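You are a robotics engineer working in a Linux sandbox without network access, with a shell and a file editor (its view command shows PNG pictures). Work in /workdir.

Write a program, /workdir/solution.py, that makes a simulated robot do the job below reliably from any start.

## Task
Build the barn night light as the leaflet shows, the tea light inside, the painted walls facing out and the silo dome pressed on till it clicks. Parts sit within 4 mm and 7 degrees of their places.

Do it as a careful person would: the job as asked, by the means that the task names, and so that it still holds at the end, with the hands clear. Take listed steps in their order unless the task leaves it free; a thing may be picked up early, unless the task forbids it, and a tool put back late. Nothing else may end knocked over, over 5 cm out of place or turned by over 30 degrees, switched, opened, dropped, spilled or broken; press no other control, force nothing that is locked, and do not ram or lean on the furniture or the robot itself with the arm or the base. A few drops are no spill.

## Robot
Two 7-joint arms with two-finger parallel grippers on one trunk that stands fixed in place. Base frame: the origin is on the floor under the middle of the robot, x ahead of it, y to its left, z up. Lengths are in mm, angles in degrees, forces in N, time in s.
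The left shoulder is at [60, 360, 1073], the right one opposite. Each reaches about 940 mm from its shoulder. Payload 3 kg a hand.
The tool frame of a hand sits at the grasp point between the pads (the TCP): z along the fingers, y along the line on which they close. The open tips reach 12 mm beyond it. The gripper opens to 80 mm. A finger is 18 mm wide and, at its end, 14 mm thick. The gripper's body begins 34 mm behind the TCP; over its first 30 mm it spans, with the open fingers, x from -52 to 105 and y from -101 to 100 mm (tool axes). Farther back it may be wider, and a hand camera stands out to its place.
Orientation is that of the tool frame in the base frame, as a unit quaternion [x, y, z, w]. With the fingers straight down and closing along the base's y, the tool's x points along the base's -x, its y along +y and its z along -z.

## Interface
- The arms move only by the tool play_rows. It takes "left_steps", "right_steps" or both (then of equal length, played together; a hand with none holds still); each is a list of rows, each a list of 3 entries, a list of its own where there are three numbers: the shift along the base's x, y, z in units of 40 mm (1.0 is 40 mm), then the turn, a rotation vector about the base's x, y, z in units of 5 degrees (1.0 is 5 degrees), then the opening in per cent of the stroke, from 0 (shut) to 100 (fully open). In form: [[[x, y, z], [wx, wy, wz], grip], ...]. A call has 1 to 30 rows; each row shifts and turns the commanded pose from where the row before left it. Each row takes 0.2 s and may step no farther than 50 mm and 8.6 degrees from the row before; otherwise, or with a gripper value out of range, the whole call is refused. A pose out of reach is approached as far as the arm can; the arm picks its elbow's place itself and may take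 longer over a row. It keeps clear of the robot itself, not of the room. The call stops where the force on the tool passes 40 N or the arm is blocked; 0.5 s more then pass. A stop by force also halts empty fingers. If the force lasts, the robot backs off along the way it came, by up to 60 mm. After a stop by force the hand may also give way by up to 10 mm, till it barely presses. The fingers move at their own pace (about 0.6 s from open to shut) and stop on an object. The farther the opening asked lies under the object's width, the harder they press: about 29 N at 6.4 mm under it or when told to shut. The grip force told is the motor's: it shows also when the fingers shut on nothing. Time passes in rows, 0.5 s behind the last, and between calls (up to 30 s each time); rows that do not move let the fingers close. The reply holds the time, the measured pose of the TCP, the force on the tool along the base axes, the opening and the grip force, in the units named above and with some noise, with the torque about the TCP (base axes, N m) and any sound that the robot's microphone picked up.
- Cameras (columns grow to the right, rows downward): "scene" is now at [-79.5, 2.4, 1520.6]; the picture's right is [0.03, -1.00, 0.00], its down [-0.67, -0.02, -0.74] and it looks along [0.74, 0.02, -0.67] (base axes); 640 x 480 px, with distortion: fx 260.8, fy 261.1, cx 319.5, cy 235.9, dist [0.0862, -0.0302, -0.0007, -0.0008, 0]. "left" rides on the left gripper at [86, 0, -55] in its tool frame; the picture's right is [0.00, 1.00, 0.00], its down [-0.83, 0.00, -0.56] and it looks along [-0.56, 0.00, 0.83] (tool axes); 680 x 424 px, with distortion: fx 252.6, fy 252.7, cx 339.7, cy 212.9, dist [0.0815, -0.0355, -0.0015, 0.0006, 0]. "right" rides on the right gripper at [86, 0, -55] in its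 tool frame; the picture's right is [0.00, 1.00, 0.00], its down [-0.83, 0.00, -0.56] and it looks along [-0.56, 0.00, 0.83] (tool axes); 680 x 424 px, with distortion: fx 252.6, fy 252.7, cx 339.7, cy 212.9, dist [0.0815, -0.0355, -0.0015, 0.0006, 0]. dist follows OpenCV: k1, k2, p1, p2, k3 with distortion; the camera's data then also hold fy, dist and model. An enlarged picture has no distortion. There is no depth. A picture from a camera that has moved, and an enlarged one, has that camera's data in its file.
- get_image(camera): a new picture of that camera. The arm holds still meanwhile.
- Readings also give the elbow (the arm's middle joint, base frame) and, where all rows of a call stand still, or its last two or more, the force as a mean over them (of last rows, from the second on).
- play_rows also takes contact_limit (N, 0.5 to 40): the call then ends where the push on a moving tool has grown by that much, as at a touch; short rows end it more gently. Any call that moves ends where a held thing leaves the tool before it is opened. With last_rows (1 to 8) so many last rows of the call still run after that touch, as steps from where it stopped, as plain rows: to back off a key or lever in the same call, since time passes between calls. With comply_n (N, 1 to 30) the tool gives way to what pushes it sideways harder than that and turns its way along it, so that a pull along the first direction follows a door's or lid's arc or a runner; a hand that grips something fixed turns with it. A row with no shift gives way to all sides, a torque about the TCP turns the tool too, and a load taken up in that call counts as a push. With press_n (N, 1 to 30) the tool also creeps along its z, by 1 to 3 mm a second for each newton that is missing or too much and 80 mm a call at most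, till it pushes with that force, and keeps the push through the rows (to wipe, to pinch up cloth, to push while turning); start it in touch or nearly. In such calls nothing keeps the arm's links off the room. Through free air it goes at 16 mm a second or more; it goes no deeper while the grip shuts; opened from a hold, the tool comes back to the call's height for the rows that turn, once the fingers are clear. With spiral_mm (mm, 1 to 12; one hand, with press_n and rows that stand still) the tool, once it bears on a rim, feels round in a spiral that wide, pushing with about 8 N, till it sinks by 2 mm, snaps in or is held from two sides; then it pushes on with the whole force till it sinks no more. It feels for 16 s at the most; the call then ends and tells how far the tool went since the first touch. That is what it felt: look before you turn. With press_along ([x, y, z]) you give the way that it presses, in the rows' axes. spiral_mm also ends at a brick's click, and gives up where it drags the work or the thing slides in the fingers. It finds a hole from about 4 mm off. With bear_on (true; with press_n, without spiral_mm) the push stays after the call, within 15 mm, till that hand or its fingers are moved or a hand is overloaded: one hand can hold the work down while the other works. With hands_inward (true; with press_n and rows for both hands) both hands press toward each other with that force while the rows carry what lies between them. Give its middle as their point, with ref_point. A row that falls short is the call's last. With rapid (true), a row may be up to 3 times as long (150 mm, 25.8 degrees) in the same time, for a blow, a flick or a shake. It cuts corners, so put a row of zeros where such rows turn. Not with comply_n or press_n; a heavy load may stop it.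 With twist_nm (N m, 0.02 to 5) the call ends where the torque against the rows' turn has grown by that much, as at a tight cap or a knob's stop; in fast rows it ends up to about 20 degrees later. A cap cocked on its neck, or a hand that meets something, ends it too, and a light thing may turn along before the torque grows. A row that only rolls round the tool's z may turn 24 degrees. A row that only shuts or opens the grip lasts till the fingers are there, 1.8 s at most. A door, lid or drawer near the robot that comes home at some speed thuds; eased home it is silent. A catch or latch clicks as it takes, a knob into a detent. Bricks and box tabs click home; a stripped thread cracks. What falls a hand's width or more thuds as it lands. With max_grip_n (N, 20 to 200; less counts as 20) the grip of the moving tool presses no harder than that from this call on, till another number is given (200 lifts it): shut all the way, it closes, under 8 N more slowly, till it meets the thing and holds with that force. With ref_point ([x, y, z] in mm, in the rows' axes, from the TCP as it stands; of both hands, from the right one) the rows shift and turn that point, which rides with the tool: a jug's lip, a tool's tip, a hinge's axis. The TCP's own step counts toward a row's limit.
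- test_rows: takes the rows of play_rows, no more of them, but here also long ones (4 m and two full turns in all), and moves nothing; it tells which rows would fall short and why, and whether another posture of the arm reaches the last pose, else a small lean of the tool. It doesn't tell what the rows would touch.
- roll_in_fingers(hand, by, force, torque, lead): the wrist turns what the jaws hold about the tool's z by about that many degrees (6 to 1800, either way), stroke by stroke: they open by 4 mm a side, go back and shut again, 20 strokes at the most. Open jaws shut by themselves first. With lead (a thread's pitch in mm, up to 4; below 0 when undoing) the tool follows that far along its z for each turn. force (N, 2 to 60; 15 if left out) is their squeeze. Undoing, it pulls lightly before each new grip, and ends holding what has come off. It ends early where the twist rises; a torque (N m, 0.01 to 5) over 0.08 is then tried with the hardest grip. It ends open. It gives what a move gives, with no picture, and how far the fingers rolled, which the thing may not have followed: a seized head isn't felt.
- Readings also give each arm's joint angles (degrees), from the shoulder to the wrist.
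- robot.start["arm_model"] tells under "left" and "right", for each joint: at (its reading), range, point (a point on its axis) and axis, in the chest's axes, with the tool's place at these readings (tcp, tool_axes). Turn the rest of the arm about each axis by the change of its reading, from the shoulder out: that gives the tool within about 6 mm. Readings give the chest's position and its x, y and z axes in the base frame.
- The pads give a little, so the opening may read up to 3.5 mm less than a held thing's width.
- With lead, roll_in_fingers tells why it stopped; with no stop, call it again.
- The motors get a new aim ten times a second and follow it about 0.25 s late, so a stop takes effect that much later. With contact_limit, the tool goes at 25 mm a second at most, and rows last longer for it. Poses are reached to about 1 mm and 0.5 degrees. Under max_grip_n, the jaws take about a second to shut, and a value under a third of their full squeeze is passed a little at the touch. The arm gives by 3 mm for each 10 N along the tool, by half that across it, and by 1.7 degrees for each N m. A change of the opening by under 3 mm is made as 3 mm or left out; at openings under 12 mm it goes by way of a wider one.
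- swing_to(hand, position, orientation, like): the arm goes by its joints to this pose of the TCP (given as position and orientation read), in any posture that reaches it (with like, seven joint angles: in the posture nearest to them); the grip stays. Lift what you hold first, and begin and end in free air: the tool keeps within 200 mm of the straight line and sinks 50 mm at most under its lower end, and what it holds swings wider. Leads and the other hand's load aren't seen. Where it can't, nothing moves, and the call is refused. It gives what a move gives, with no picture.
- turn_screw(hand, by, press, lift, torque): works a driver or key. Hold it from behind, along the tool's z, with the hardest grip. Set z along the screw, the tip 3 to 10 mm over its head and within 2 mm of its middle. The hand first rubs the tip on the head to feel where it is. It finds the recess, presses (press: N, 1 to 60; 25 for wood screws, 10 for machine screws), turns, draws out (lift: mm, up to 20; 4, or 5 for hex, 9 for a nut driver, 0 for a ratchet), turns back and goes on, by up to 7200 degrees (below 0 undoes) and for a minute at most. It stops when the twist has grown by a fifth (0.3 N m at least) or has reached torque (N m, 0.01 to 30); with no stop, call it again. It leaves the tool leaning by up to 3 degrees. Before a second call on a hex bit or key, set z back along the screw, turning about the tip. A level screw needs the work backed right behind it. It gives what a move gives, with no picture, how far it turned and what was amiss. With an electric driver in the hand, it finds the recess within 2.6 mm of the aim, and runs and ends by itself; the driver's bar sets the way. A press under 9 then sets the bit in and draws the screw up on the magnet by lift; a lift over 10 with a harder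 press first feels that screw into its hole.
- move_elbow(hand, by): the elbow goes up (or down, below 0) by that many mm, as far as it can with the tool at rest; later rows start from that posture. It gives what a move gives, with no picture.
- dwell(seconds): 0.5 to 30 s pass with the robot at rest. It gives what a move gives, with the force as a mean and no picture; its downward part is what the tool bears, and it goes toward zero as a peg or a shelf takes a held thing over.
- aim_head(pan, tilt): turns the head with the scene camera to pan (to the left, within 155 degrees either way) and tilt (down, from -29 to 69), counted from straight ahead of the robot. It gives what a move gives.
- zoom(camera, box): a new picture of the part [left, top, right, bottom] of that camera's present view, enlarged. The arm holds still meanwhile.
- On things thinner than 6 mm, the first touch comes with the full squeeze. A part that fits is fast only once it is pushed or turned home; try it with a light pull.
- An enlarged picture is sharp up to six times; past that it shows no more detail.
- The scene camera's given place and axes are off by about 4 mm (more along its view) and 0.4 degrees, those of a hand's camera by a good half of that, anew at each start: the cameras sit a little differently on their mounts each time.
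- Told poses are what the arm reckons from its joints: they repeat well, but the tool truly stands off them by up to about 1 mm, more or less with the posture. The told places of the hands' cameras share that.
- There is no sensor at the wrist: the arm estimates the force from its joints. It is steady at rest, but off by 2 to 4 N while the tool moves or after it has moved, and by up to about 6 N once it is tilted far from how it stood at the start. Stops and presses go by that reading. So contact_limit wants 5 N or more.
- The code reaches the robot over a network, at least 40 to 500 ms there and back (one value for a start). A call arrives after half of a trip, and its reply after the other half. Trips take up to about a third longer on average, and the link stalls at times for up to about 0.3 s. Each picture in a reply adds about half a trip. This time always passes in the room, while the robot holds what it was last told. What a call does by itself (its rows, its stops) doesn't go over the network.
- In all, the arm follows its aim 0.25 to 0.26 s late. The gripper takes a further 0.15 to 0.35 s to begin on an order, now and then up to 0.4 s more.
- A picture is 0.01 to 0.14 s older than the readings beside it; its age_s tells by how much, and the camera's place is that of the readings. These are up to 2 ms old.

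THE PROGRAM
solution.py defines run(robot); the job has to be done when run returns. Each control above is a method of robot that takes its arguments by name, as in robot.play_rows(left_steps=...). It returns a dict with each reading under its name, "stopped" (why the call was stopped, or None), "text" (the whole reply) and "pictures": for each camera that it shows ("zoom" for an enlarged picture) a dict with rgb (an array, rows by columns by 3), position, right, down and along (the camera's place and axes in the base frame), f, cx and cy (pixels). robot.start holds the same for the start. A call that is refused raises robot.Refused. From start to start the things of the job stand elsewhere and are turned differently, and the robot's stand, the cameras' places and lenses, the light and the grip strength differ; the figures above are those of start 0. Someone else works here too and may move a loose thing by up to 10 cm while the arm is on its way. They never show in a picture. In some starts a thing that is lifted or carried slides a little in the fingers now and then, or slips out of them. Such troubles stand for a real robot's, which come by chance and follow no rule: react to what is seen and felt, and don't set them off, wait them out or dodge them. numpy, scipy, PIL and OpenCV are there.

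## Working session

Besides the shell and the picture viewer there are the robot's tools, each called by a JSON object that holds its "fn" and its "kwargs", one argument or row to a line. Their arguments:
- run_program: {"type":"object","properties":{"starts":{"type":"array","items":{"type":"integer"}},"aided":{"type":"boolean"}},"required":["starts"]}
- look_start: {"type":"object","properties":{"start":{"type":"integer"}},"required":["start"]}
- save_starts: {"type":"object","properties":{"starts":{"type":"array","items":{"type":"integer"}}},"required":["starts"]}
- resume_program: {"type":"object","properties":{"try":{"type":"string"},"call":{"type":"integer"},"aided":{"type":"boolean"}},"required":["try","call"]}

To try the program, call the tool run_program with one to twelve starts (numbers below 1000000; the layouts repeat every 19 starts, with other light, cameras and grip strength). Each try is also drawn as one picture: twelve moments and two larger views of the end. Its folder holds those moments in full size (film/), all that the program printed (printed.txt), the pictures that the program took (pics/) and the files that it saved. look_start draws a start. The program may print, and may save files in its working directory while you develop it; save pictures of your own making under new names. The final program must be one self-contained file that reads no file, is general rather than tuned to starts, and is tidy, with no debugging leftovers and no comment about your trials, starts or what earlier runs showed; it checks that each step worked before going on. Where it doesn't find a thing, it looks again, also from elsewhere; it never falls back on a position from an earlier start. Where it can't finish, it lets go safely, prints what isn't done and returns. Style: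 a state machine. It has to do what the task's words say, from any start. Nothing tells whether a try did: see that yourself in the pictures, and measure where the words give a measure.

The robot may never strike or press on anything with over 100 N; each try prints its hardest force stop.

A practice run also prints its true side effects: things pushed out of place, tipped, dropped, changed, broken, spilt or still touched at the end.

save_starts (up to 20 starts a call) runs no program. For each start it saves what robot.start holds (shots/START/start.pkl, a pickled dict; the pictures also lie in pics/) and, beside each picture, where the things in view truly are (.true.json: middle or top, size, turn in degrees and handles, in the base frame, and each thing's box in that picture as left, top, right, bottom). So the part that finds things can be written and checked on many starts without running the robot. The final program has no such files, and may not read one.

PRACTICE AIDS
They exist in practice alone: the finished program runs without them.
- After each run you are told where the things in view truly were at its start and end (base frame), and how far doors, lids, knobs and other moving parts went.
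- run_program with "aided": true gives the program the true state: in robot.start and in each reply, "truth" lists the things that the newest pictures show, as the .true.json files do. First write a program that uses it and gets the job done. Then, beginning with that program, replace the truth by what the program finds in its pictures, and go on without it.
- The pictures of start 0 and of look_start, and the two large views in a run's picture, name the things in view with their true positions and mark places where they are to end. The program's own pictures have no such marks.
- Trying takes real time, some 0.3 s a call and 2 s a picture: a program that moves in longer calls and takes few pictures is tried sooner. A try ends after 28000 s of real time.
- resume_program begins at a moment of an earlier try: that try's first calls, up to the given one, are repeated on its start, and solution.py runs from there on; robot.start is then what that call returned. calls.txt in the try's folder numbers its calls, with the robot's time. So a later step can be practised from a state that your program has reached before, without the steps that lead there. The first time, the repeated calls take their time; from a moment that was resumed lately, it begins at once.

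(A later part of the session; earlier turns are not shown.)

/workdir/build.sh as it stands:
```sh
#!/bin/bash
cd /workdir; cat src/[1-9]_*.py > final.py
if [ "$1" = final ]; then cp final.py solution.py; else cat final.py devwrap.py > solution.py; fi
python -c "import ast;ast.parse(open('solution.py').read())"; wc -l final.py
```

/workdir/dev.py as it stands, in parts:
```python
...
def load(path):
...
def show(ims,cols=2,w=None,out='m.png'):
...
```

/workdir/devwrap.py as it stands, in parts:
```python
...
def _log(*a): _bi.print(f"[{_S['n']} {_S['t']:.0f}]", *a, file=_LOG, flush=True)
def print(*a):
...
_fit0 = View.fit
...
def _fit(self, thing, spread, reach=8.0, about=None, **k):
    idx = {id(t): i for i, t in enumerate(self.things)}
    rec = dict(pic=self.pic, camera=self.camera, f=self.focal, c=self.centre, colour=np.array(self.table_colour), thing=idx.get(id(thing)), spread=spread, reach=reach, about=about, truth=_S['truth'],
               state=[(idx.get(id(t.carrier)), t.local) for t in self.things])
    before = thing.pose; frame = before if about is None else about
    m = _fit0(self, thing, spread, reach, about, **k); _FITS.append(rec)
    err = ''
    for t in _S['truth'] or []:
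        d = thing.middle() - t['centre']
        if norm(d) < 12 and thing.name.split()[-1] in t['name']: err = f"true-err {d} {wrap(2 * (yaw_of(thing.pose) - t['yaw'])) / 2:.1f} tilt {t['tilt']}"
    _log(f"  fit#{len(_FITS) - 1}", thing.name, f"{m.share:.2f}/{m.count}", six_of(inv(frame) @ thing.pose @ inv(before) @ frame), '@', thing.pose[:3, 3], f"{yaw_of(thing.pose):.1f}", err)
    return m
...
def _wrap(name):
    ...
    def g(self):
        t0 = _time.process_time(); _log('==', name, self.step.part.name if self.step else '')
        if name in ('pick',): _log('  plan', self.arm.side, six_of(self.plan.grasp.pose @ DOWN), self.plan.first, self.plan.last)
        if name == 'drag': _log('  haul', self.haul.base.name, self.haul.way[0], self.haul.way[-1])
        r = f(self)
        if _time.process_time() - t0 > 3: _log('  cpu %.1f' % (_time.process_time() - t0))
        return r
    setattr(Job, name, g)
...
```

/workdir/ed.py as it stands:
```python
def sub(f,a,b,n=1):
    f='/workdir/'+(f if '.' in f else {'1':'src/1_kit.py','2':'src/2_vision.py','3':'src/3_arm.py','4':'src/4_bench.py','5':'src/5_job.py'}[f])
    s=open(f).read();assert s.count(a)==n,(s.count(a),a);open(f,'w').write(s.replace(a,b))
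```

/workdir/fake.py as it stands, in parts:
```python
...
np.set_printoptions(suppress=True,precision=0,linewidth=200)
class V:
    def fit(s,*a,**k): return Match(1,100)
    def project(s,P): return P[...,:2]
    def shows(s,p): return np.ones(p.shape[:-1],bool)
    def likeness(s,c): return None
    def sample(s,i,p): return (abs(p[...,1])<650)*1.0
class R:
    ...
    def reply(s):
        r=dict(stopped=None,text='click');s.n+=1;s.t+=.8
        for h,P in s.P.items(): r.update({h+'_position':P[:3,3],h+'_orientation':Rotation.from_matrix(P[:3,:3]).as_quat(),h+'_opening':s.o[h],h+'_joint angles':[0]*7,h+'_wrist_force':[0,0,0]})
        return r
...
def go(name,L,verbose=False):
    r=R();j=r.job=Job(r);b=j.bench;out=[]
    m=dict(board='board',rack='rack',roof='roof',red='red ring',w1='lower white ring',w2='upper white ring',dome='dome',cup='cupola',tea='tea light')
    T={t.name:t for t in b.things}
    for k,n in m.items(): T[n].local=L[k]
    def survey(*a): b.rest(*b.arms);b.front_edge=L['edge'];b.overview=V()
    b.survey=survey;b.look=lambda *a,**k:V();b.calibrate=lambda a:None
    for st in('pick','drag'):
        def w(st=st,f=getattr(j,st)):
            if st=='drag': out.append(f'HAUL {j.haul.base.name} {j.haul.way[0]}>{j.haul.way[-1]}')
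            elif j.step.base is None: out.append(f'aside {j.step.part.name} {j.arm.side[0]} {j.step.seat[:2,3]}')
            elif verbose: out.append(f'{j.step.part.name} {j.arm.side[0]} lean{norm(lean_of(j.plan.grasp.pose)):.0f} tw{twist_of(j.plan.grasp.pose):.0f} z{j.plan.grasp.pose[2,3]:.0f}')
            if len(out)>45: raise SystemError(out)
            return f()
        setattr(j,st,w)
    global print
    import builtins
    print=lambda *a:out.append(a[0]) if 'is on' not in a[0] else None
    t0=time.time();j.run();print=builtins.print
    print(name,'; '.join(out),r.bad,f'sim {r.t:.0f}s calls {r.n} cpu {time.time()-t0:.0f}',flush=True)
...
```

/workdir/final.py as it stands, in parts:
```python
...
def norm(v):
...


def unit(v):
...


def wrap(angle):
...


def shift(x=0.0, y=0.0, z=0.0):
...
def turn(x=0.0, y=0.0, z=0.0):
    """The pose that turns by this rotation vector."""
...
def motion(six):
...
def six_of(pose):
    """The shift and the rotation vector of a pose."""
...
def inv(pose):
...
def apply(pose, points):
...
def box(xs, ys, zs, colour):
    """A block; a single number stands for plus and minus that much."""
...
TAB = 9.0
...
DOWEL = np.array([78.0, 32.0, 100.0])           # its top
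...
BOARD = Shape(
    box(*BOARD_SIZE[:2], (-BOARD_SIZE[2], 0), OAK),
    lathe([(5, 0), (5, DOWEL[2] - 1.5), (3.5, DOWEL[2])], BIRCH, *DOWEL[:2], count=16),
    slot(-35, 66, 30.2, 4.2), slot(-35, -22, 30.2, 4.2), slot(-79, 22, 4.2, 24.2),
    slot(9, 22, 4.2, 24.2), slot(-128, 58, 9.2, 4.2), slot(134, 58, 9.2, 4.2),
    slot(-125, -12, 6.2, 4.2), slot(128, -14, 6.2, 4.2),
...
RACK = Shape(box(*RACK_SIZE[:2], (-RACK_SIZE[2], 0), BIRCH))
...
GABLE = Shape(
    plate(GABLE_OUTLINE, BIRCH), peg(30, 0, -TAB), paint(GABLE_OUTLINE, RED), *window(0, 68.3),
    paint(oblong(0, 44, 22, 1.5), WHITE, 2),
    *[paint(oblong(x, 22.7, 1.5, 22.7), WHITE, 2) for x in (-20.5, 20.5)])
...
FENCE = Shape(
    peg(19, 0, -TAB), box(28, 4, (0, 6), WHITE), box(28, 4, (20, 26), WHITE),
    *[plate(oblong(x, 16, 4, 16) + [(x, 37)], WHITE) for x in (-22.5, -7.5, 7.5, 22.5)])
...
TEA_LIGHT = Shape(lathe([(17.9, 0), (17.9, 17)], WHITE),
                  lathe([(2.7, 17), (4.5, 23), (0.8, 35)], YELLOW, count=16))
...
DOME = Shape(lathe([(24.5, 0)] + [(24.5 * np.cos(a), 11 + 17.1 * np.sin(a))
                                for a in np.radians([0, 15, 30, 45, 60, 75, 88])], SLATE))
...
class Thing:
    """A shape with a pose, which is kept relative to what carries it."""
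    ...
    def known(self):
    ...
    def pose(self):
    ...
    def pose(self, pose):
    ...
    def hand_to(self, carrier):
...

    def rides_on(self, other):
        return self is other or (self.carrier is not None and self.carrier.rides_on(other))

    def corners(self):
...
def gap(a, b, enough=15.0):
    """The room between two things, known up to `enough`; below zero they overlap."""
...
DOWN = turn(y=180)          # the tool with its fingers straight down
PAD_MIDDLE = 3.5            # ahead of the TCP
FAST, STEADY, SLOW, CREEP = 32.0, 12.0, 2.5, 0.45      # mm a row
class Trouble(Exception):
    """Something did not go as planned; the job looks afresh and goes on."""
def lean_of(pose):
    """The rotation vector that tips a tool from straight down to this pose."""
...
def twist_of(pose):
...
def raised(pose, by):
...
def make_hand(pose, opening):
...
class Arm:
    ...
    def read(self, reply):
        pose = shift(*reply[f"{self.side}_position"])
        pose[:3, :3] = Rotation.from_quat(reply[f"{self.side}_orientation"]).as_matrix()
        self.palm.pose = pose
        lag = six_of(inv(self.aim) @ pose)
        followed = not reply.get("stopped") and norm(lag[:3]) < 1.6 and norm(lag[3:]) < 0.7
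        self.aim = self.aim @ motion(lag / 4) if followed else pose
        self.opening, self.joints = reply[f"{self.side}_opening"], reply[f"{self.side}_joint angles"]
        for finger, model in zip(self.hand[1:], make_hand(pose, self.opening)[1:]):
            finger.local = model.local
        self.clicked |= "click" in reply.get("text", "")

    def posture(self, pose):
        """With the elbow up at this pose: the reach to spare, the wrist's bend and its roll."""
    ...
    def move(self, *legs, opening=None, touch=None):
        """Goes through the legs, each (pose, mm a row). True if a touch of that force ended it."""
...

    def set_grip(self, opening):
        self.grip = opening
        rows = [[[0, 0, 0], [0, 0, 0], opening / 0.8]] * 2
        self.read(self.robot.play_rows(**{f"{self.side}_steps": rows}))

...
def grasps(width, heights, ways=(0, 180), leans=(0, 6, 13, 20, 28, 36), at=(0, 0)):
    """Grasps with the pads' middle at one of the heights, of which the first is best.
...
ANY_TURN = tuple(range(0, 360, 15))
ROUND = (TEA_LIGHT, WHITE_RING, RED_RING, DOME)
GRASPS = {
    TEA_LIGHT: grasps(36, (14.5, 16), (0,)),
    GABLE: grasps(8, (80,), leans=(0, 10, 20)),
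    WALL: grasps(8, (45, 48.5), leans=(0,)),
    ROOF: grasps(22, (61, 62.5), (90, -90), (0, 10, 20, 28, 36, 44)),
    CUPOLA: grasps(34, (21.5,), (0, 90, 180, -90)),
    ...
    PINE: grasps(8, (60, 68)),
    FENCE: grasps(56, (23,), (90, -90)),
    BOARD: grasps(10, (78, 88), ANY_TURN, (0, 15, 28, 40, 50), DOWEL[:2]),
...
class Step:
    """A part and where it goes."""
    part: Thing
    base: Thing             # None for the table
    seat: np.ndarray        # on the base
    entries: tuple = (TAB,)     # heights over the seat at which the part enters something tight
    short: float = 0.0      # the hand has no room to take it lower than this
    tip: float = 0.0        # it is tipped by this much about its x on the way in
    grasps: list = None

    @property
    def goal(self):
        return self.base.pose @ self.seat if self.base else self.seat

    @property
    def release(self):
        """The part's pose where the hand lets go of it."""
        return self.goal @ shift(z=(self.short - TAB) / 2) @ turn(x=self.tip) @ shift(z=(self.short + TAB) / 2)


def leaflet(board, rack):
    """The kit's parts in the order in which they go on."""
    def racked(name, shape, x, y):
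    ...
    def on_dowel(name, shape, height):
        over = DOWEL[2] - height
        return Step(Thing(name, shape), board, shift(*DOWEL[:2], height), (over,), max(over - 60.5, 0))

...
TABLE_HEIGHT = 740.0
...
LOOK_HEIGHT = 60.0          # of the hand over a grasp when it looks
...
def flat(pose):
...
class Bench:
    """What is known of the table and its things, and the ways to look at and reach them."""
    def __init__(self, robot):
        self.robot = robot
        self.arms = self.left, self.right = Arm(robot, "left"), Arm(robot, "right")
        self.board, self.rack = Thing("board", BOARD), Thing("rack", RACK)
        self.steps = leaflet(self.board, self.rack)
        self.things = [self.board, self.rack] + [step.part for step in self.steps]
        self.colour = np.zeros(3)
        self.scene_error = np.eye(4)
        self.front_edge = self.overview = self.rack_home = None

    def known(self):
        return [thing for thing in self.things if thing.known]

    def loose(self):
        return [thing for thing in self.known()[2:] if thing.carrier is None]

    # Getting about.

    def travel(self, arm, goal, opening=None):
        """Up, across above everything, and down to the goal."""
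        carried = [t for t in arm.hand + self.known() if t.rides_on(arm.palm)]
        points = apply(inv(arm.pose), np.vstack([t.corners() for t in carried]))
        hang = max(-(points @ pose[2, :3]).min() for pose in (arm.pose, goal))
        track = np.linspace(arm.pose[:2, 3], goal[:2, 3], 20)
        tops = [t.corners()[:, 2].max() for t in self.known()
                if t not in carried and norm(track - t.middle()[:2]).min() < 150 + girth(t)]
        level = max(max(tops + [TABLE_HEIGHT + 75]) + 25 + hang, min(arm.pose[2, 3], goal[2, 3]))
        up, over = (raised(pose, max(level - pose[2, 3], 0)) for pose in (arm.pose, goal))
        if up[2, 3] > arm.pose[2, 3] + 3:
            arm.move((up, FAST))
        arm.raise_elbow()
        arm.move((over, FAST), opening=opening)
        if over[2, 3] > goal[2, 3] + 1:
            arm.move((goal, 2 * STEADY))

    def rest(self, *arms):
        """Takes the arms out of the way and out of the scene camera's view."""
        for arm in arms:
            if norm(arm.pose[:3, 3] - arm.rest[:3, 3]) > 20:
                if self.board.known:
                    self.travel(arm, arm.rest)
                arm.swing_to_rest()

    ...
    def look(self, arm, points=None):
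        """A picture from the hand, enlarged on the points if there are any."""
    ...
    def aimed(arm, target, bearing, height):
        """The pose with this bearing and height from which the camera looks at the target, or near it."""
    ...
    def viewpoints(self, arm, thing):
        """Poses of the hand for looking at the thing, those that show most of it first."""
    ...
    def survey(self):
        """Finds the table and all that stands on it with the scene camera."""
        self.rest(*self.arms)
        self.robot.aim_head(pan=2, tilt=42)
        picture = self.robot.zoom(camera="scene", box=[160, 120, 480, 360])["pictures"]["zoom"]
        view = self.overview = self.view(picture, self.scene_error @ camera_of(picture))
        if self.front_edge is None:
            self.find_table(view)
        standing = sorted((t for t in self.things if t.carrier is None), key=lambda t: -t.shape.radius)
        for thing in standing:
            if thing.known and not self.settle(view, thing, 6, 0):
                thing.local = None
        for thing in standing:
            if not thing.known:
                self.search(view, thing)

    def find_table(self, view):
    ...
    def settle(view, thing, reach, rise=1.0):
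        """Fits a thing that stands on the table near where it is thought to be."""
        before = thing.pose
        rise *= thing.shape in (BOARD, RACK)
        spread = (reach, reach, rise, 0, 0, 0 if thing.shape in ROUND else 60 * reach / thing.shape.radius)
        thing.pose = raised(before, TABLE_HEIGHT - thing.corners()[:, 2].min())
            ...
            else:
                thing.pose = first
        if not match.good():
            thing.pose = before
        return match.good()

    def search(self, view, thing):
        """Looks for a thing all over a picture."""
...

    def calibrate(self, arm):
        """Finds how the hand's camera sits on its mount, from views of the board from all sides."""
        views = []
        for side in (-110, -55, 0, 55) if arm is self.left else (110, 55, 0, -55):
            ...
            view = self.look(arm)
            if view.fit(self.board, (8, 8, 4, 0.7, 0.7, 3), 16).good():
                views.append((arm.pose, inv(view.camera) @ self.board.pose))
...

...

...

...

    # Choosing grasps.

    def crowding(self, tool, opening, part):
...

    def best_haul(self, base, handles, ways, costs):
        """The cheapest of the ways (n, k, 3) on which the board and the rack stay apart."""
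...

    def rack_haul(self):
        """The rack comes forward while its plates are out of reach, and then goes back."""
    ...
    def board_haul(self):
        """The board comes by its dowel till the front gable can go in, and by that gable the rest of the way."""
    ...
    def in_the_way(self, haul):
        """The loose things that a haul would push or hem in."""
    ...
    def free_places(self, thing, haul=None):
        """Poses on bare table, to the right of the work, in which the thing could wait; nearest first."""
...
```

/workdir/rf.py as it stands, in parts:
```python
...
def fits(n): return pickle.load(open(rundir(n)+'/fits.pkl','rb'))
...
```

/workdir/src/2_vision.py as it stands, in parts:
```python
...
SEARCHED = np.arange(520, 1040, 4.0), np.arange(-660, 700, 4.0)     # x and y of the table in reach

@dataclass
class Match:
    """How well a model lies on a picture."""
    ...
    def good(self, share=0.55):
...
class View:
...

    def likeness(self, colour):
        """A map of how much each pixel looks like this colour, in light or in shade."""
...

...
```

View /workdir/m.png

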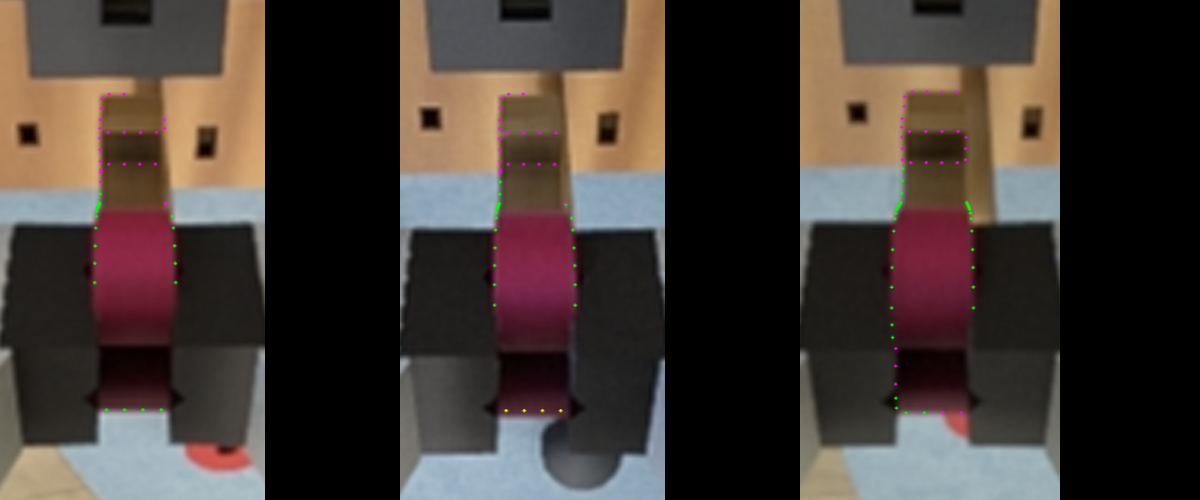

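```bash
cd /workdir && cp -r src src_v2 && cat > src/5_job.py <<'E'
# -------------------------------------------------------------------- the job

TOUCH = 9.0             # N; what counts as meeting something
CLICK_FORCE = 31.0
PATIENCE = 6            # how often anything is tried for the sake of one part


class Job:
    """The state machine. Each state is a method that returns the next state.

    survey (> seek) (> calibrate) > choose, and from there
        drag > choose                                   to bring the board or the rack into reach,
        make_room > pick > ... > release > survey       to put a loose part somewhere else,
        pick > carry > insert > release > check (> press > check) > choose      to put a part on.
    A Trouble in any state leads to recover, and one too many to finish.
    """

    def __init__(self, robot):
        self.robot, self.bench = robot, Bench(robot)
        self.todo = list(self.bench.steps)
        self.step = self.haul = self.plan = None
        self.way_back = None        # the step that returns the held part to where it was taken
        self.surveyed = False       # since the hands were last at work
        self.troubles = self.detours = self.tries = 0

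    def run(self):
        state = self.survey
        while state:
            try:
                state = state()
            except (Trouble, self.robot.Refused) as trouble:
                print(f"Trouble: {trouble}")
                self.troubles += 1
                if state == self.finish:
                    break
                state = self.recover if self.troubles < PATIENCE else self.finish
        print("Not done: " + ", ".join(step.part.name for step in self.todo) if self.todo else "All parts are on.")

    @property
    def arm(self):
        return self.plan.arm

    # The states.

    def survey(self):
        """Looks over the table with the scene camera."""
        self.bench.survey()
        self.surveyed = True
        return self.seek if self.bench.missing() else self.choose

    def seek(self):
        """Looks with the hands' cameras for what the scene camera does not show."""
        self.bench.sweep()
        if self.bench.missing():
            raise Trouble("cannot find the " + ", ".join(thing.name for thing in self.bench.missing()))
        return self.choose

    def calibrate(self):
        """Brings the three cameras into agreement."""
        for arm in self.bench.arms:
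            self.bench.calibrate_hand(arm)
        self.bench.calibrate_scene()
        return self.survey

    def choose(self):
        """Decides what comes next: a part, or what has to be moved for its sake."""
        bench = self.bench
        if not self.todo:
            return self.finish
        if not bench.calibrated:
            return self.calibrate
        self.step, self.tries = self.todo[0], 0
        self.haul = bench.haul_for(self.step.part) if self.detours < 2 * PATIENCE else None
        if not self.surveyed and (self.haul or self.step.part.carrier is None):
            return self.survey
        if self.haul:
            return self.make_room if bench.in_the_way(self.haul) else self.drag
        self.plan = self.plan_for(self.step)
        return self.pick if self.plan else self.make_room

    def make_room(self):
        """Finds another place for a thing that hinders the haul or the grasp."""
        bench, wanted = self.bench, self.haul.base if self.haul else self.step.part
        near = sorted((t for t in bench.loose() if gap(t, wanted, 70) < 70), key=lambda t: gap(t, wanted, 70))
        self.detours += 1
        for thing in bench.in_the_way(self.haul) if self.haul else near * (self.detours < PATIENCE):
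            places = bench.free_places(thing, self.haul)
            for place in places[:1] + places[5::len(places) // 8 + 1]:
                self.step = Step(thing, None, place, ())
                self.plan = self.plan_for(self.step)
                if self.plan:
                    return self.pick
        raise Trouble(f"there is no way to move the {wanted.name}")

    def drag(self):
        """Slides the board or the rack over the table."""
        bench, haul, base = self.bench, self.haul, self.haul.base
        self.detours += 1
        for handle in haul.handles:
            goal = haul.goal
            if handle is base:      # the dowel turns in the fingers
                goal = shift(*(apply(goal, DOWEL) - apply(base.pose, DOWEL))) @ base.pose
            self.plan = bench.plan(base, handle, GRASPS[handle.shape], [base.pose], [goal])
            if self.plan:
                break
        else:
            raise Trouble(f"cannot reach the {base.name}")
        self.grasp(handle)
        end = goal @ inv(base.pose) @ self.arm.pose
        end[2, 3] = self.arm.pose[2, 3]
        give = 4 * unit(end[:3, 3] - self.arm.pose[:3, 3])
        self.arm.move((shift(*give) @ end, 6), (end, SLOW))
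        base.pose = haul.goal
        self.let_go()
        return self.choose if bench.settle(bench.look(self.arm), base, 25) else self.survey

    def pick(self):
        """Takes the part and lifts it clear."""
        part, arm = self.step.part, self.arm
        part.pose = part.pose @ turn(z=self.turns(part)[self.plan.first])
        self.grasp(part)
        self.way_back = Step(part, part.carrier, part.local, (TAB,) if part.carrier else ())
        part.hand_to(arm.palm)
        off = six_of(part.local @ self.plan.grasp.pose) * (1, 0, 1, 0, 1, 0)    # the pads centre it
        part.local = motion(off) @ inv(self.plan.grasp.pose)
        arm.clicked = False
        arm.move((raised(arm.pose, 14), 2 * SLOW))
        return self.carry

    def carry(self):
        """Brings the part over its place."""
        self.expect_hold()
        self.bench.travel(self.arm, self.tool_at(max(self.step.entries, default=0) + 32))
        return self.insert

    def insert(self):
        """Lines the part up by sight and lowers it till it is in; each new try is a little to the side."""
        step, arm = self.step, self.arm
        entry = max(step.entries, default=0)
        self.line_up()
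        if not arm.move((self.tool_at(entry + 12), 2 * SLOW), (self.tool_at(entry + 5), SLOW), touch=TOUCH):
            self.line_up()
            legs = []
            for height in step.entries:
                legs += [(self.tool_at(height + 1.5), SLOW), (self.tool_at(max(height - 2.5, step.short)), CREEP)]
            bottom = (step.short or -1.5) - max(self.sag() - 1, 0)
            if min(step.entries, default=9) > step.short + 4:
                legs += [(self.tool_at(step.short + 1.5), SLOW if step.short else SLOW / 2)]
            arm.move(*legs, (self.tool_at(bottom), CREEP), touch=TOUCH)
        self.expect_hold()
        if step.part.pose[2, 3] - step.release[2, 3] < 1.8 + 1.5 * step.clicks:
            return self.release
        self.tries += 1
        arm.move((raised(arm.pose, self.tool_at(entry + 15)[2, 3] - arm.pose[2, 3]), 2 * SLOW))
        if self.tries > PATIENCE:
            raise Trouble(f"the {step.part.name} does not go in")
        return self.insert

    def release(self):
        """Lets go of the part, after pushing it home if it is one that clicks."""
        step = self.step
        if step.clicks:
            self.arm.push(CLICK_FORCE)
        step.part.carrier, step.part.local = step.base, step.seat
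        self.way_back, self.tries = None, 0
        self.let_go()
        return self.check if step is self.todo[0] else self.survey

    def check(self):
        """Looks whether the part sits in its place."""
        bench, step, part = self.bench, self.step, self.step.part
        for viewpoint in bench.viewpoints(self.arm, part)[:4]:
            bench.travel(self.arm, viewpoint)
            view = bench.look(self.arm, np.vstack([part.corners() + d for d in box(50, 50, (0,), 0)[0]]))
            self.find_base(view)
            if view.fit(part, (0.4, 0.4, 3, 2, 2, 0 if part.shape in ROUND else 1), 6).good(0.45):
                break
            part.local = step.seat
        else:
            raise Trouble(f"the {part.name} does not show in its place")
        off = six_of(inv(step.seat) @ part.local)
        unclicked = step.clicks and not self.arm.clicked and (off[2] > 1 or not self.tries)
        if off[2] > 2.2 or norm(off[3:]) > 4 or unclicked:
            return self.press
        print(f"The {part.name} is on.")
        self.todo.pop(0)
        self.troubles = self.detours = 0
        return self.choose

    def press(self):
        """Presses the part home with the shut fingers."""
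        step, part, arm = self.step, self.step.part, self.arm
        self.tries += 1
        choices = grasps(-12, (part.shape.corners[:, 2].max() + 12 - PAD_MIDDLE,), (0, 90, 180, -90), (0, 15))
        plan = self.bench.plan(part, part, choices, [part.pose], [step.goal], [arm])
        if self.tries > 2 or not plan:
            if step.clicks:     # a pull on it could lift the board
                return self.finish
            raise Trouble(f"the {part.name} does not go home")
        home = step.goal @ plan.grasp.pose
        proud = part.pose[2, 3] - step.goal[2, 3]
        self.bench.travel(arm, raised(home, proud + 20), 0)
        arm.move((raised(home, proud + 4), SLOW), (raised(home, -4), CREEP), touch=TOUCH)
        if step.clicks:
            arm.push(CLICK_FORCE)
        arm.move((raised(arm.pose, LOOK_HEIGHT), STEADY))
        part.local = step.seat
        return self.check

    def recover(self):
        """Takes back a part that is still held; otherwise frees the hand for a fresh look."""
        back = self.way_back
        if back and self.arm.holds(self.plan.grasp.width):
            self.step, self.plan.last, self.tries = back, 0, 0
            return self.carry
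        if back:
            back.part.carrier, back.part.local, self.way_back = back.base, back.seat, None
        if self.plan and self.arm.grip == 0:
            self.let_go()
        return self.survey

    def finish(self):
        """Sets down what is still held and takes the hands away."""
        if self.way_back and self.arm.holds(self.plan.grasp.width):
            drop = TABLE_HEIGHT - self.step.part.corners()[:, 2].min()
            self.arm.move((raised(self.arm.pose, drop), SLOW), touch=TOUCH)
            self.step.part.hand_to(None)
        if self.plan and self.arm.grip == 0:
            self.let_go()
        self.bench.rest()

    # What the states share.

    @staticmethod
    def turns(part):
        """The turns about its z that leave a part the same."""
        return ANY_TURN if part.shape in ROUND else (0,)

    def plan_for(self, step):
        part = step.part
        turns = [turn(z=angle) for angle in self.turns(part)]
        return self.bench.plan(part, part, step.grasps or GRASPS[part.shape],
                               [part.pose @ t for t in turns], [step.release @ t for t in turns])

    def tool_at(self, height):
        """The tool's pose that has the held part so far over its seat."""
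        part = self.step.part
        release = self.step.release @ turn(z=self.turns(part)[self.plan.last])
        probe = 0.6 * max(self.tries - 1, 0) ** 0.5 * np.exp(2.4j * self.tries)
        return shift(probe.real, probe.imag, height - self.step.short) @ release @ inv(part.local)

    def grasp(self, part):
        """Goes over the part, looks, goes down and shuts the fingers on it."""
        bench, arm, grasp, base = self.bench, self.arm, self.plan.grasp, part.root()
        small = base in bench.loose()
        self.surveyed = False
        bench.rest(but=arm)
        bench.travel(arm, raised(part.pose @ grasp.pose, LOOK_HEIGHT), grasp.width + 12)
        if not bench.settle(bench.look(arm, part.corners() if small else None), base, 8):
            raise Trouble(f"the {base.name} is not where it was")
        tool = part.pose @ grasp.pose
        if abs(wrap(twist_of(tool) - twist_of(arm.pose))) > 20:
            raise Trouble(f"the {base.name} faces another way")
        overlap = part.corners()[:, 2].max() - tool[2, 3] + 13
        arm.move((raised(tool, overlap + 8), STEADY))
        if small:
            seen = part.pose
            if not bench.settle(bench.look(arm), part, 4) or norm((part.pose - seen)[:2, 3]) > 2:
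                raise Trouble(f"the {part.name} has moved")
            part.pose = seen
        if arm.move((raised(tool, 4), SLOW), touch=TOUCH) or arm.move((tool, SLOW / 2), touch=TOUCH):
            raise Trouble(f"the fingers met something at the {part.name}")
        arm.set_grip(0)
        if not arm.holds(grasp.width):
            raise Trouble(f"the fingers missed the {part.name}")

    def expect_hold(self):
        if not self.arm.holds(self.plan.grasp.width):
            raise Trouble(f"the {self.step.part.name} has slipped out")

    def let_go(self):
        self.arm.set_grip(self.plan.grasp.width + 10)
        self.arm.move((raised(self.arm.pose, LOOK_HEIGHT), STEADY))

    def find_base(self, view):
        """Fits what the part goes on. True if it shows."""
        base = self.step.base
        found = self.bench.settle(view, base.root(), 4)
        if base.carrier:
            found = view.refine(base, (1, 1, 0.5, 0.5, 0.5, 1), 3)
        return found

    def sag(self):
        """How far the held part has slid down in the fingers."""
        return (self.arm.pose @ inv(self.plan.grasp.pose))[2, 3] - self.step.part.pose[2, 3]

    def line_up(self):
        """Measures the place and the held part, which may have slid, in one picture."""
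        arm, part = self.arm, self.step.part
        self.expect_hold()
        view = self.bench.look(arm)
        if self.step.base and not self.find_base(view):
            raise Trouble(f"the {self.step.base.name} is not where it was")
        upright = shift(*arm.pose[:3, 3]) @ turn(z=twist_of(arm.pose))
        held = best = part.pose
        best_score = 0.4
        for slide in [0] + [sag - self.sag() for sag in range(0, 25, 3) if abs(sag - self.sag()) > 1]:
            part.pose = raised(held, -slide)
            match = view.fit(part, (0.4, 0.5, 1.2 if slide else 0.4, 0.2, 0.4, 0.2), 2.2 if slide else 3, upright)
            score = (match.share + match.least) / 2 + (0 if slide else 0.1 / (1 + self.tries))
            if score > best_score:
                best, best_score = part.pose, score
        part.pose = best


def run(robot):
    Job(robot).run()
E
python - <<'E'
from ed import sub
sub('1','''    def rides_on(self, other):''','''    def root(self):
        return self.carrier.root() if self.carrier else self

    def rides_on(self, other):''')
sub('2','''    def likeness(self, colour):''','''    def refine(self, thing, spread, reach, share=0.4):
        """Fits the thing if it shows, and tells whether it does."""
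        before = thing.local
        found = self.fit(thing, spread, reach).good(share)
        thing.local = thing.local if found else before
        return found

    def balance(self):
        """Scales the colours so that the table looks as it does to the scene camera."""
        pixels = self.project(np.stack(np.meshgrid(*SEARCHED, self.table_height), -1)[:, 20:, 0])
        self.rgb *= self.table_colour / np.median(self.sample(self.rgb, pixels)[self.shows(pixels)], 0)

    def likeness(self, colour):''')
sub('3','''        self.clicked |= "click" in reply.get("text", "")
''','''        self.force = reply[f"{self.side}_wrist_force"]
        self.clicked |= any(sound in str(reply.get("heard")) for sound in ("snap", "click"))

    def holds(self, width):
        return -4.5 < self.opening - width < 1.5
''')
sub('3','''    def set_grip(self, opening):''','''    def push(self, force):
        """Pushes down till something clicks or the force is reached, and eases off again."""
        depth = 0
        while not self.clicked and self.force[2] < force and depth < 24:
            self.move((raised(self.aim, -2), CREEP))
            depth += 2
        self.move((raised(self.aim, max(depth - 2, 0)), SLOW / 2))

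    def set_grip(self, opening):''')
sub('3','''@dataclass
class Step:''','''@dataclass(eq=False)
class Step:''')
sub('3','''    grasps: list = None
''','''    grasps: list = None
    clicks: bool = False
''')
sub('3','''(over,), max(over - 60.5, 0))''','''(over,), max(over - 60.5, 0),
                    clicks=shape is DOME)''')
sub('3','''(0, 10, 20, 28, 36, 44)),''','''(0, 10, 20, 28, 36, 44, 52, 60)),''')
sub('3','''grasps(56, (23,), (90, -90))''','''grasps(56, (23, 28, 30), (90, -90))''')
sub('4','''        self.front_edge = self.overview = self.rack_home = None
''','''        self.front_edge = self.overview = self.rack_home = None
        self.calibrated = False
''')
sub('4','''    # Getting about.
''','''    def missing(self):
        return sorted((thing for thing in self.things if thing.local is None), key=lambda t: -t.shape.radius)

    # Getting about.
''')
sub('4','''    def rest(self, *arms):
        """Takes the arms out of the way and out of the scene camera's view."""
        for arm in arms:
            if norm(''','''    def rest(self, but=None):
        """Takes the arms out of the way and out of the scene camera's view."""
        for arm in self.arms:
            if arm is not but and norm(''')
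sub('4','''        self.rest(*self.arms)
''','''        self.rest()
''')
sub('4','''        standing = sorted((t for t in self.things if t.carrier is None), key=lambda t: -t.shape.radius)
        for thing in standing:
            if thing.known and not self.settle(view, thing, 6, 0):
                thing.local = None
        for thing in standing:
            if not thing.known:
                self.search(view, thing)
''','''        for thing in self.known():
            if thing.carrier is None and not self.settle(view, thing, 6, 0):
                thing.local = None
        for thing in self.missing():
            self.search(view, thing)

    def sweep(self):
        """Looks down on the table with the hands' cameras till nothing is missing."""
        for (x, y), arm in itertools.product([(780, 200), (850, -60), (680, 420)], self.arms[::-1]):
            if self.missing():
                self.rest(but=arm)
                target = np.array([x, y * arm.sign, TABLE_HEIGHT])
                self.travel(arm, self.aimed(arm, target, turn(y=15) @ DOWN, 1030), 80)
                view = self.look(arm)
                view.balance()
                for thing in self.missing():
                    self.search(view, thing)
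''')
sub('4','''        rise *= thing.shape in (BOARD, RACK)
        spread = (reach, reach, rise, 0''','''        slab = thing.shape in (BOARD, RACK)
        spread = (reach, reach, rise * slab, 0''')
sub('4','''        if not match.good():
            thing.pose = before
        return match.good()
''','''        found = match.good(0.42 if slab else 0.55)
        if not found:
            thing.pose = before
        return found
''')
sub('4','''    def calibrate(self, arm):
        """Finds how the hand's camera sits on its mount, from views of the board from all sides."""
''','''    def calibrate_hand(self, arm):
        """Finds how the hand's camera sits on its mount, from views of the board from all sides."""
        self.rest(but=arm)
''')
sub('4','''            if view.fit(self.board, (8, 8, 4, 0.7, 0.7, 3), 16).good():''','''            if any(view.refine(self.board, (reach / 2, reach / 2, 4, 0.7, 0.7, 3), reach, 0.6) for reach in (16, 36)):''')
sub('4','''    # Choosing grasps.
''','''    def calibrate_scene(self):
        """Shifts the scene camera so that it sees the board where the hands have found it."""
        measured = self.board.pose
        if not any(self.overview.refine(self.board, (reach, reach, 10, 0, 0, 2), reach, 0.6) for reach in (14, 36)):
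            raise Trouble("the board has moved")
        self.scene_error = measured @ inv(self.board.pose)
        self.board.pose, self.front_edge, self.calibrated = measured, None, True

    # Choosing grasps.
''')
sub('4','''    def best_haul(self''','''    def haul_for(self, part):
        """The haul that has to come before this part, if any."""
        if self.rack_home is None:
            self.rack_home = flat(self.rack.pose) + (-8, 24, 0)     # a little room for the board
        if part.shape is TEA_LIGHT:
            return None
        return self.rack_haul() or (self.board_haul() if part.shape is GABLE else None)

    def best_haul(self''')
sub('4','''max(tops + [TABLE_HEIGHT + 75]) + 25 + hang''','''max(tops + [TABLE_HEIGHT + 75]) + 28 + hang''')
sub('devwrap.py',"""    m = _fit0(self, thing, spread, reach, about, **k); _FITS.append(rec)
""","""    m = _fit0(self, thing, spread, reach, about, **k)
    if (reach == 2.2 and m.share + m.least < 0.95) or (reach == 12 and m.share < 0.45): return m
    _FITS.append(rec)
""")
sub('devwrap.py','''f"{m.share:.2f}/{m.count}"''','''f"{m.share:.2f}/{m.count}/{m.least:.2f}"''')
sub('devwrap.py','''        r = f(self)
''','''        r = f(self)
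        if name == 'insert' and self.way_back and abs(self.sag()) > 1.5: _log('  SAG %.1f' % self.sag())
''')
sub('fake.py',"def fit(s,*a,**k): return Match(1,100)","def fit(s,*a,**k): return Match(1,100,1)\n    def refine(s,*a,**k): return True")
sub('fake.py',"r=dict(stopped=None,text='click')","r=dict(stopped=None,heard='click')")
sub('fake.py',"b.rest(*b.arms)","b.rest()")
sub('fake.py',"b.calibrate=lambda a:None","b.calibrated=True")
E
./build.sh
cat > mklay.py <<'E'
# collect layouts (state at first pick) from kept runs
from rf import *
LS=pickle.load(open('data/layouts.pkl','rb'));L0=pickle.load(open('data/lay.pkl','rb'))
m=dict(board='board',rack='rack',roof='roof',red='red ring',w1='lower white ring',w2='upper white ring',dome='dome',cup='cupola',tea='tea light')
for d in sorted(glob.glob('runs/*/fits.pkl')):
    k=int(d.split('start')[1].split('/')[0])%19
    if k in LS or int(d[5:8])<17: continue
    F=pickle.load(open(d,'rb'));r=[r for r in F if r['thing']==2 and r['camera'][2,3]<1200] or F[-1:]
    board,rack=Thing('board',BOARD),Thing('rack',RACK);things=[board,rack]+[s.part for s in leaflet(board,rack)]
    T={t.name:l for t,(c,l) in zip(things,r[0]['state'])}
    if all(T[n] is not None for n in m.values()): LS[k]=dict({a:T[n] for a,n in m.items()},edge=L0[k]['edge'])
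pickle.dump(LS,open('data/layouts.pkl','wb'));print(sorted(LS))
E
export OMP_NUM_THREADS=1; python mklay.py; (python fake.py 0 1 2 3 4 > /tmp/a.txt 2>&1 & python fake.py 6 7 9 10 11 > /tmp/b.txt 2>&1; wait); cat /tmp/a.txt /tmp/b.txt | sed -E 's/ +/ /g' | cut -c1-700
```

```text
1501 final.py
[0, 1, 2, 3, 4, 6, 7, 9, 10, 11]
Traceback (most recent call last):
 File "/workdir/fake.py", line 57, in <module>
 for k in ks: go(k,LS[k],'v' in sys.argv)
 ~~^^^^^^^^^^^^^^^^^^^^^^^^^
 File "/workdir/fake.py", line 52, in go
 t0=time.time();j.run();print=builtins.print
 ~~~~~^^
 File "final.py", line 1214, in run
 state = state()
 File "/workdir/fake.py", line 47, in w
 return f()
 File "final.py", line 1305, in pick
 self.grasp(part)
 ~~~~~~~~~~^^^^^^
 File "final.py", line 1443, in grasp
 if not bench.settle(bench.look(arm, part.corners() if small else None), base, 8):
 ~~~~~~~~~~~~^^^^^^^^^^^^^^^^^^^^^^^^^^^^^^^^^^^^^^^^^^^^^^^^^^^^^^^^^^^^^
 File "final.py", line 967, in settle
 if thing.shape is CUPOLA and norm(view.eye - thing.middle()) < 300: # only its louvres tell its front
 ^^^^^^^^
AttributeError: 'V' object has no attribute 'eye'
Traceback (most recent call last):
 File "/workdir/fake.py", line 57, in <module>
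 for k in ks: go(k,LS[k],'v' in sys.argv)
 ~~^^^^^^^^^^^^^^^^^^^^^^^^^
 File "/workdir/fake.py", line 52, in go
 t0=time.time();j.run();print=builtins.print
 ~~~~~^^
 File "final.py", line 1214, in run
 state = state()
 File "/workdir/fake.py", line 47, in w
 return f()
 File "final.py", line 1305, in pick
 self.grasp(part)
 ~~~~~~~~~~^^^^^^
 File "final.py", line 1443, in grasp
 if not bench.settle(bench.look(arm, part.corners() if small else None), base, 8):
 ~~~~~~~~~~~~^^^^^^^^^^^^^^^^^^^^^^^^^^^^^^^^^^^^^^^^^^^^^^^^^^^^^^^^^^^^^
 File "final.py", line 967, in settle
 if thing.shape is CUPOLA and norm(view.eye - thing.middle()) < 300: # only its louvres tell its front
 ^^^^^^^^
AttributeError: 'V' object has no attribute 'eye'
```

```bash
cd /workdir && python - <<'E'
from ed import sub
sub('fake.py',"class V:\n","class V:\n    eye=np.zeros(3)\n")
E
export OMP_NUM_THREADS=1; (python fake.py 0 1 2 3 4 > /tmp/a.txt 2>&1 & python fake.py 6 7 9 10 11 > /tmp/b.txt 2>&1; wait); cat /tmp/a.txt /tmp/b.txt | sed -E 's/ +/ /g; s/\[ /[/g; s/\. / /g' | cut -c1-700 | tail -20
```

```text
0 HAUL rack [730 338 -98.]>[722 362 -98.]; HAUL board [803 -0 -101.]>[788 25 -104.]; aside cupola r [628 -396.]; HAUL board [788 25 -104.]>[660 65 -98.]; All parts are on {} sim 943s calls 360 cpu 10
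1 HAUL rack [751 333 -71.]>[719 357 -71.]; HAUL rack [719 357 -71.]>[743 357 -71.]; aside cupola r [580 -480.]; HAUL board [772 -37 -104.]>[620 20 -94.]; Trouble: there is no way to move the right fence; Trouble: there is no way to move the right fence; Trouble: there is no way to move the right fence; Trouble: there is no way to move the right fence; Trouble: there is no way to move the right fence; Trouble: there is no way to move the right fence; Not done: right fence, left fence {} sim 851s calls 331 cpu 11
2 HAUL rack [704 323 -95.]>[696 347 -95.]; aside cupola r [580 -360.]; aside lower white ring l [556 -276.]; HAUL board [764 -34 -89.]>[644 40 -100.]; All parts are on {} sim 961s calls 367 cpu 11
3 HAUL rack [790 377 -66.]>[714 401 -66.]; aside cupola r [616 -420.]; HAUL board [776 23 -97.]>[652 55 -98.]; HAUL rack [714 401 -66.]>[782 401 -66.]; All parts are on {} sim 938s calls 362 cpu 9
4 HAUL rack [798 410 -93.]>[718 434 -93.]; aside cupola r [640 -384.]; HAUL board [826 70 -65.]>[668 120 -86.]; HAUL rack [718 434 -93.]>[790 434 -93.]; All parts are on {} sim 943s calls 360 cpu 8
6 HAUL rack [731 360 -89.]>[723 384 -89.]; aside cupola r [616 -384.]; HAUL board [809 30 -82.]>[648 75 -90.]; All parts are on {} sim 916s calls 349 cpu 9
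7 HAUL rack [736 287 -99.]>[728 311 -99.]; aside cupola l [556 -204.]; HAUL board [813 -54 -99.]>[767 -15 -112.]; aside cupola r [556 -456.]; HAUL board [767 -15 -112.]>[628 20 -100.]; All parts are on {} sim 984s calls 380 cpu 9
9 HAUL rack [852 321 -106.]>[720 345 -106.]; aside cupola r [592 -420.]; HAUL board [780 -13 -92.]>[668 45 -108.]; HAUL rack [720 345 -106.]>[844 345 -106.]; All parts are on {} sim 947s calls 360 cpu 9
10 HAUL rack [756 269 -98.]>[724 293 -98.]; aside cupola r [568 -456.]; HAUL board [820 -71 -115.]>[741 -29 -141.]; HAUL board [741 -29 -141.]>[660 -25 -122.]; HAUL rack [724 293 -98.]>[748 293 -98.]; All parts are on {('right pine', 'lim'): array([2., 88., -80., 638., -169., 1041.])} sim 973s calls 375 cpu 9
11 HAUL rack [688 405 -101.]>[680 429 -101.]; aside cupola r [700 -288.]; aside upper white ring r [580 -324.]; HAUL board [776 78 -78.]>[668 105 -96.]; All parts are on {} sim 956s calls 366 cpu 10
```

```bash
cd /workdir && cat > why.py <<'E'
import sys;a=sys.argv[1:];sys.argv=['x']
exec(open('fake.py').read().split("if __name__")[0])
import builtins
def mr(self):
    if self.haul: return mr0(self)
    st=self.step;part=st.part;b=self.bench;P=part.pose
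    builtins.print('board',flat(b.board.pose),'rack',flat(b.rack.pose))
    for g in st.grasps or GRASPS[part.shape]:
      if twist_of(g.pose)>0:
        s='z%.0f lean %s'%(g.pose[2,3],lean_of(g.pose))
        for pose in(P,st.release):
            part.pose=pose;T=pose@g.pose
            r=min((gap(pc,t,9),t.name,pc.name) for h in(0,20,50) for pc in make_hand(raised(T,h),g.width+12) for t in b.known() if t is not part)
            s+=' | %s %.1f %s %s'%(np.array(b.left.posture(T)),*r)
        builtins.print(s)
    sys.exit()
mr0=Job.make_room;Job.make_room=mr
go(0,pickle.load(open('data/layouts.pkl','rb'))[int(a[0])])
E
OMP_NUM_THREADS=1 python why.py 1 | sed -E 's/ +/ /g' | awk 'NR<=11 || NR>22'
```

```text
board [620. 20. -94.] rack [743. 357. -71.]
z26 lean [36. -0. 0.] | [220. -18. 101.] -7.9 left pine hand | [207. -20. 103.] 9.0 back gable finger
z26 lean [28. -0. 0.] | [229. -13. 70.] -8.3 left pine hand | [210. -16. 82.] 9.0 back gable finger
z26 lean [20. -0. 0.] | [220. 11. 57.] -7.9 left pine hand | [202. 16. 68.] 9.0 back gable finger
z26 lean [13. -0. 0.] | [209. 17. 47.] -7.8 left pine hand | [193. 20. 55.] 9.0 back gable finger
z26 lean [ 6. -0. 0.] | [193. 25. 35.] -7.0 left pine hand | [179. 27. 43.] 7.6 roof hand
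z26 lean [ 0. -0. 0.] | [177. 33. 29.] -5.9 left pine hand | [164. 35. 36.] 3.0 roof hand
z26 lean [-6. 0. 0.] | [158. 41. 25.] -3.9 left pine hand | [146. 42. 31.] -4.9 roof hand
z26 lean [-13. 0. 0.] | [135. 51. 22.] -2.0 left pine hand | [125. 52. 28.] -13.6 roof hand
z26 lean [-20. 0. 0.] | [111. 61. 21.] 2.3 left pine hand | [102. 62. 26.] -21.8 roof hand
z26 lean [-28. 0. 0.] | [82. 73. 19.] 8.5 left pine hand | [75. 73. 24.] -28.9 roof hand
z31 lean [-36. 0. 0.] | [54. 85. 19.] 9.0 back gable finger | [49. 85. 24.] -26.5 roof hand
z33 lean [36. -0. 0.] | [223. -17. 100.] -6.2 left pine hand | [210. -20. 102.] 9.0 back gable finger
z33 lean [28. -0. 0.] | [232. -13. 69.] -6.2 left pine hand | [211. -16. 81.] 9.0 back gable finger
z33 lean [20. -0. 0.] | [222. 12. 57.] -6.2 left pine hand | [204. 16. 68.] 9.0 back gable finger
z33 lean [13. -0. 0.] | [210. 17. 46.] -5.5 left pine hand | [195. 21. 54.] 9.0 back gable finger
z33 lean [ 6. -0. 0.] | [195. 25. 35.] -5.3 left pine hand | [180. 28. 43.] 7.6 roof hand
z34 lean [ 0. -0. 0.] | [178. 33. 29.] -3.9 left pine hand | [165. 35. 36.] 3.0 roof hand
z33 lean [-6. 0. 0.] | [159. 42. 25.] -2.9 left pine hand | [147. 43. 32.] -4.2 roof hand
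z33 lean [-13. 0. 0.] | [136. 52. 22.] 0.2 left pine hand | [125. 53. 28.] -12.2 roof hand
z33 lean [-20. 0. 0.] | [111. 62. 21.] 4.0 left pine hand | [102. 62. 26.] -19.7 roof hand
z33 lean [-28. 0. 0.] | [83. 73. 19.] 9.0 back gable finger | [76. 74. 25.] -27.0 roof hand
z33 lean [-36. 0. 0.] | [54. 86. 19.] 9.0 back gable finger | [49. 85. 24.] -26.5 roof hand
```

```bash
cd /workdir && python - <<'E'
from ed import sub
sub('3','''grasps(56, (23, 28, 30), (90, -90))''','''grasps(56, (23, 28), (90, -90)) + grasps(8, (28,))''')
sub('3','''        Step(racked("right fence", FENCE, 82, -100), board, shift(75, -66)),
        Step(racked("left fence", FENCE, -82, -100), board, shift(-115, -66)),''','''        Step(racked("left fence", FENCE, 82, -100), board, shift(-115, -66)),
        Step(racked("right fence", FENCE, -82, -100), board, shift(75, -66)),''')
E
./build.sh; export OMP_NUM_THREADS=1; (python fake.py 0 1 2 3 4 v > /tmp/a.txt 2>&1 & python fake.py 6 7 9 10 11 v > /tmp/b.txt 2>&1; wait); cat /tmp/a.txt /tmp/b.txt | sed -E 's/ +/ /g; s/\[ /[/g; s/\. / /g; s/ .*; left pine/ /' | cut -c1-700 | tail -20
```

```text
1501 final.py
0  l lean0 tw0 z64; left fence l lean13 tw180 z31; right fence l lean0 tw90 z26; All parts are on {} sim 947s calls 361 cpu 9
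1  l lean0 tw0 z64; left fence l lean0 tw0 z32; right fence l lean0 tw90 z26; All parts are on {} sim 934s calls 363 cpu 9
2  l lean0 tw0 z64; left fence l lean20 tw180 z31; right fence l lean0 tw90 z26; All parts are on {} sim 965s calls 367 cpu 11
3  l lean0 tw0 z64; left fence l lean6 tw0 z31; right fence l lean0 tw90 z26; All parts are on {} sim 937s calls 362 cpu 10
4  l lean0 tw0 z64; left fence l lean13 tw180 z31; right fence l lean6 tw90 z26; All parts are on {} sim 946s calls 360 cpu 9
6  l lean0 tw0 z64; left fence l lean20 tw180 z31; right fence l lean0 tw90 z26; All parts are on {} sim 920s calls 349 cpu 9
7  l lean0 tw0 z64; left fence l lean20 tw180 z31; right fence l lean0 tw90 z26; All parts are on {} sim 987s calls 380 cpu 9
9  l lean6 tw0 z63; left fence l lean6 tw180 z31; right fence l lean6 tw90 z26; All parts are on {} sim 950s calls 360 cpu 9
10  l lean0 tw0 z64; left fence l lean6 tw180 z31; right fence l lean0 tw90 z26; All parts are on {('right pine', 'lim'): array([2., 88., -80., 638., -169., 1041.])} sim 973s calls 376 cpu 9
11  l lean0 tw0 z64; left fence l lean20 tw180 z31; right fence l lean0 tw90 z26; All parts are on {} sim 959s calls 366 cpu 10
```

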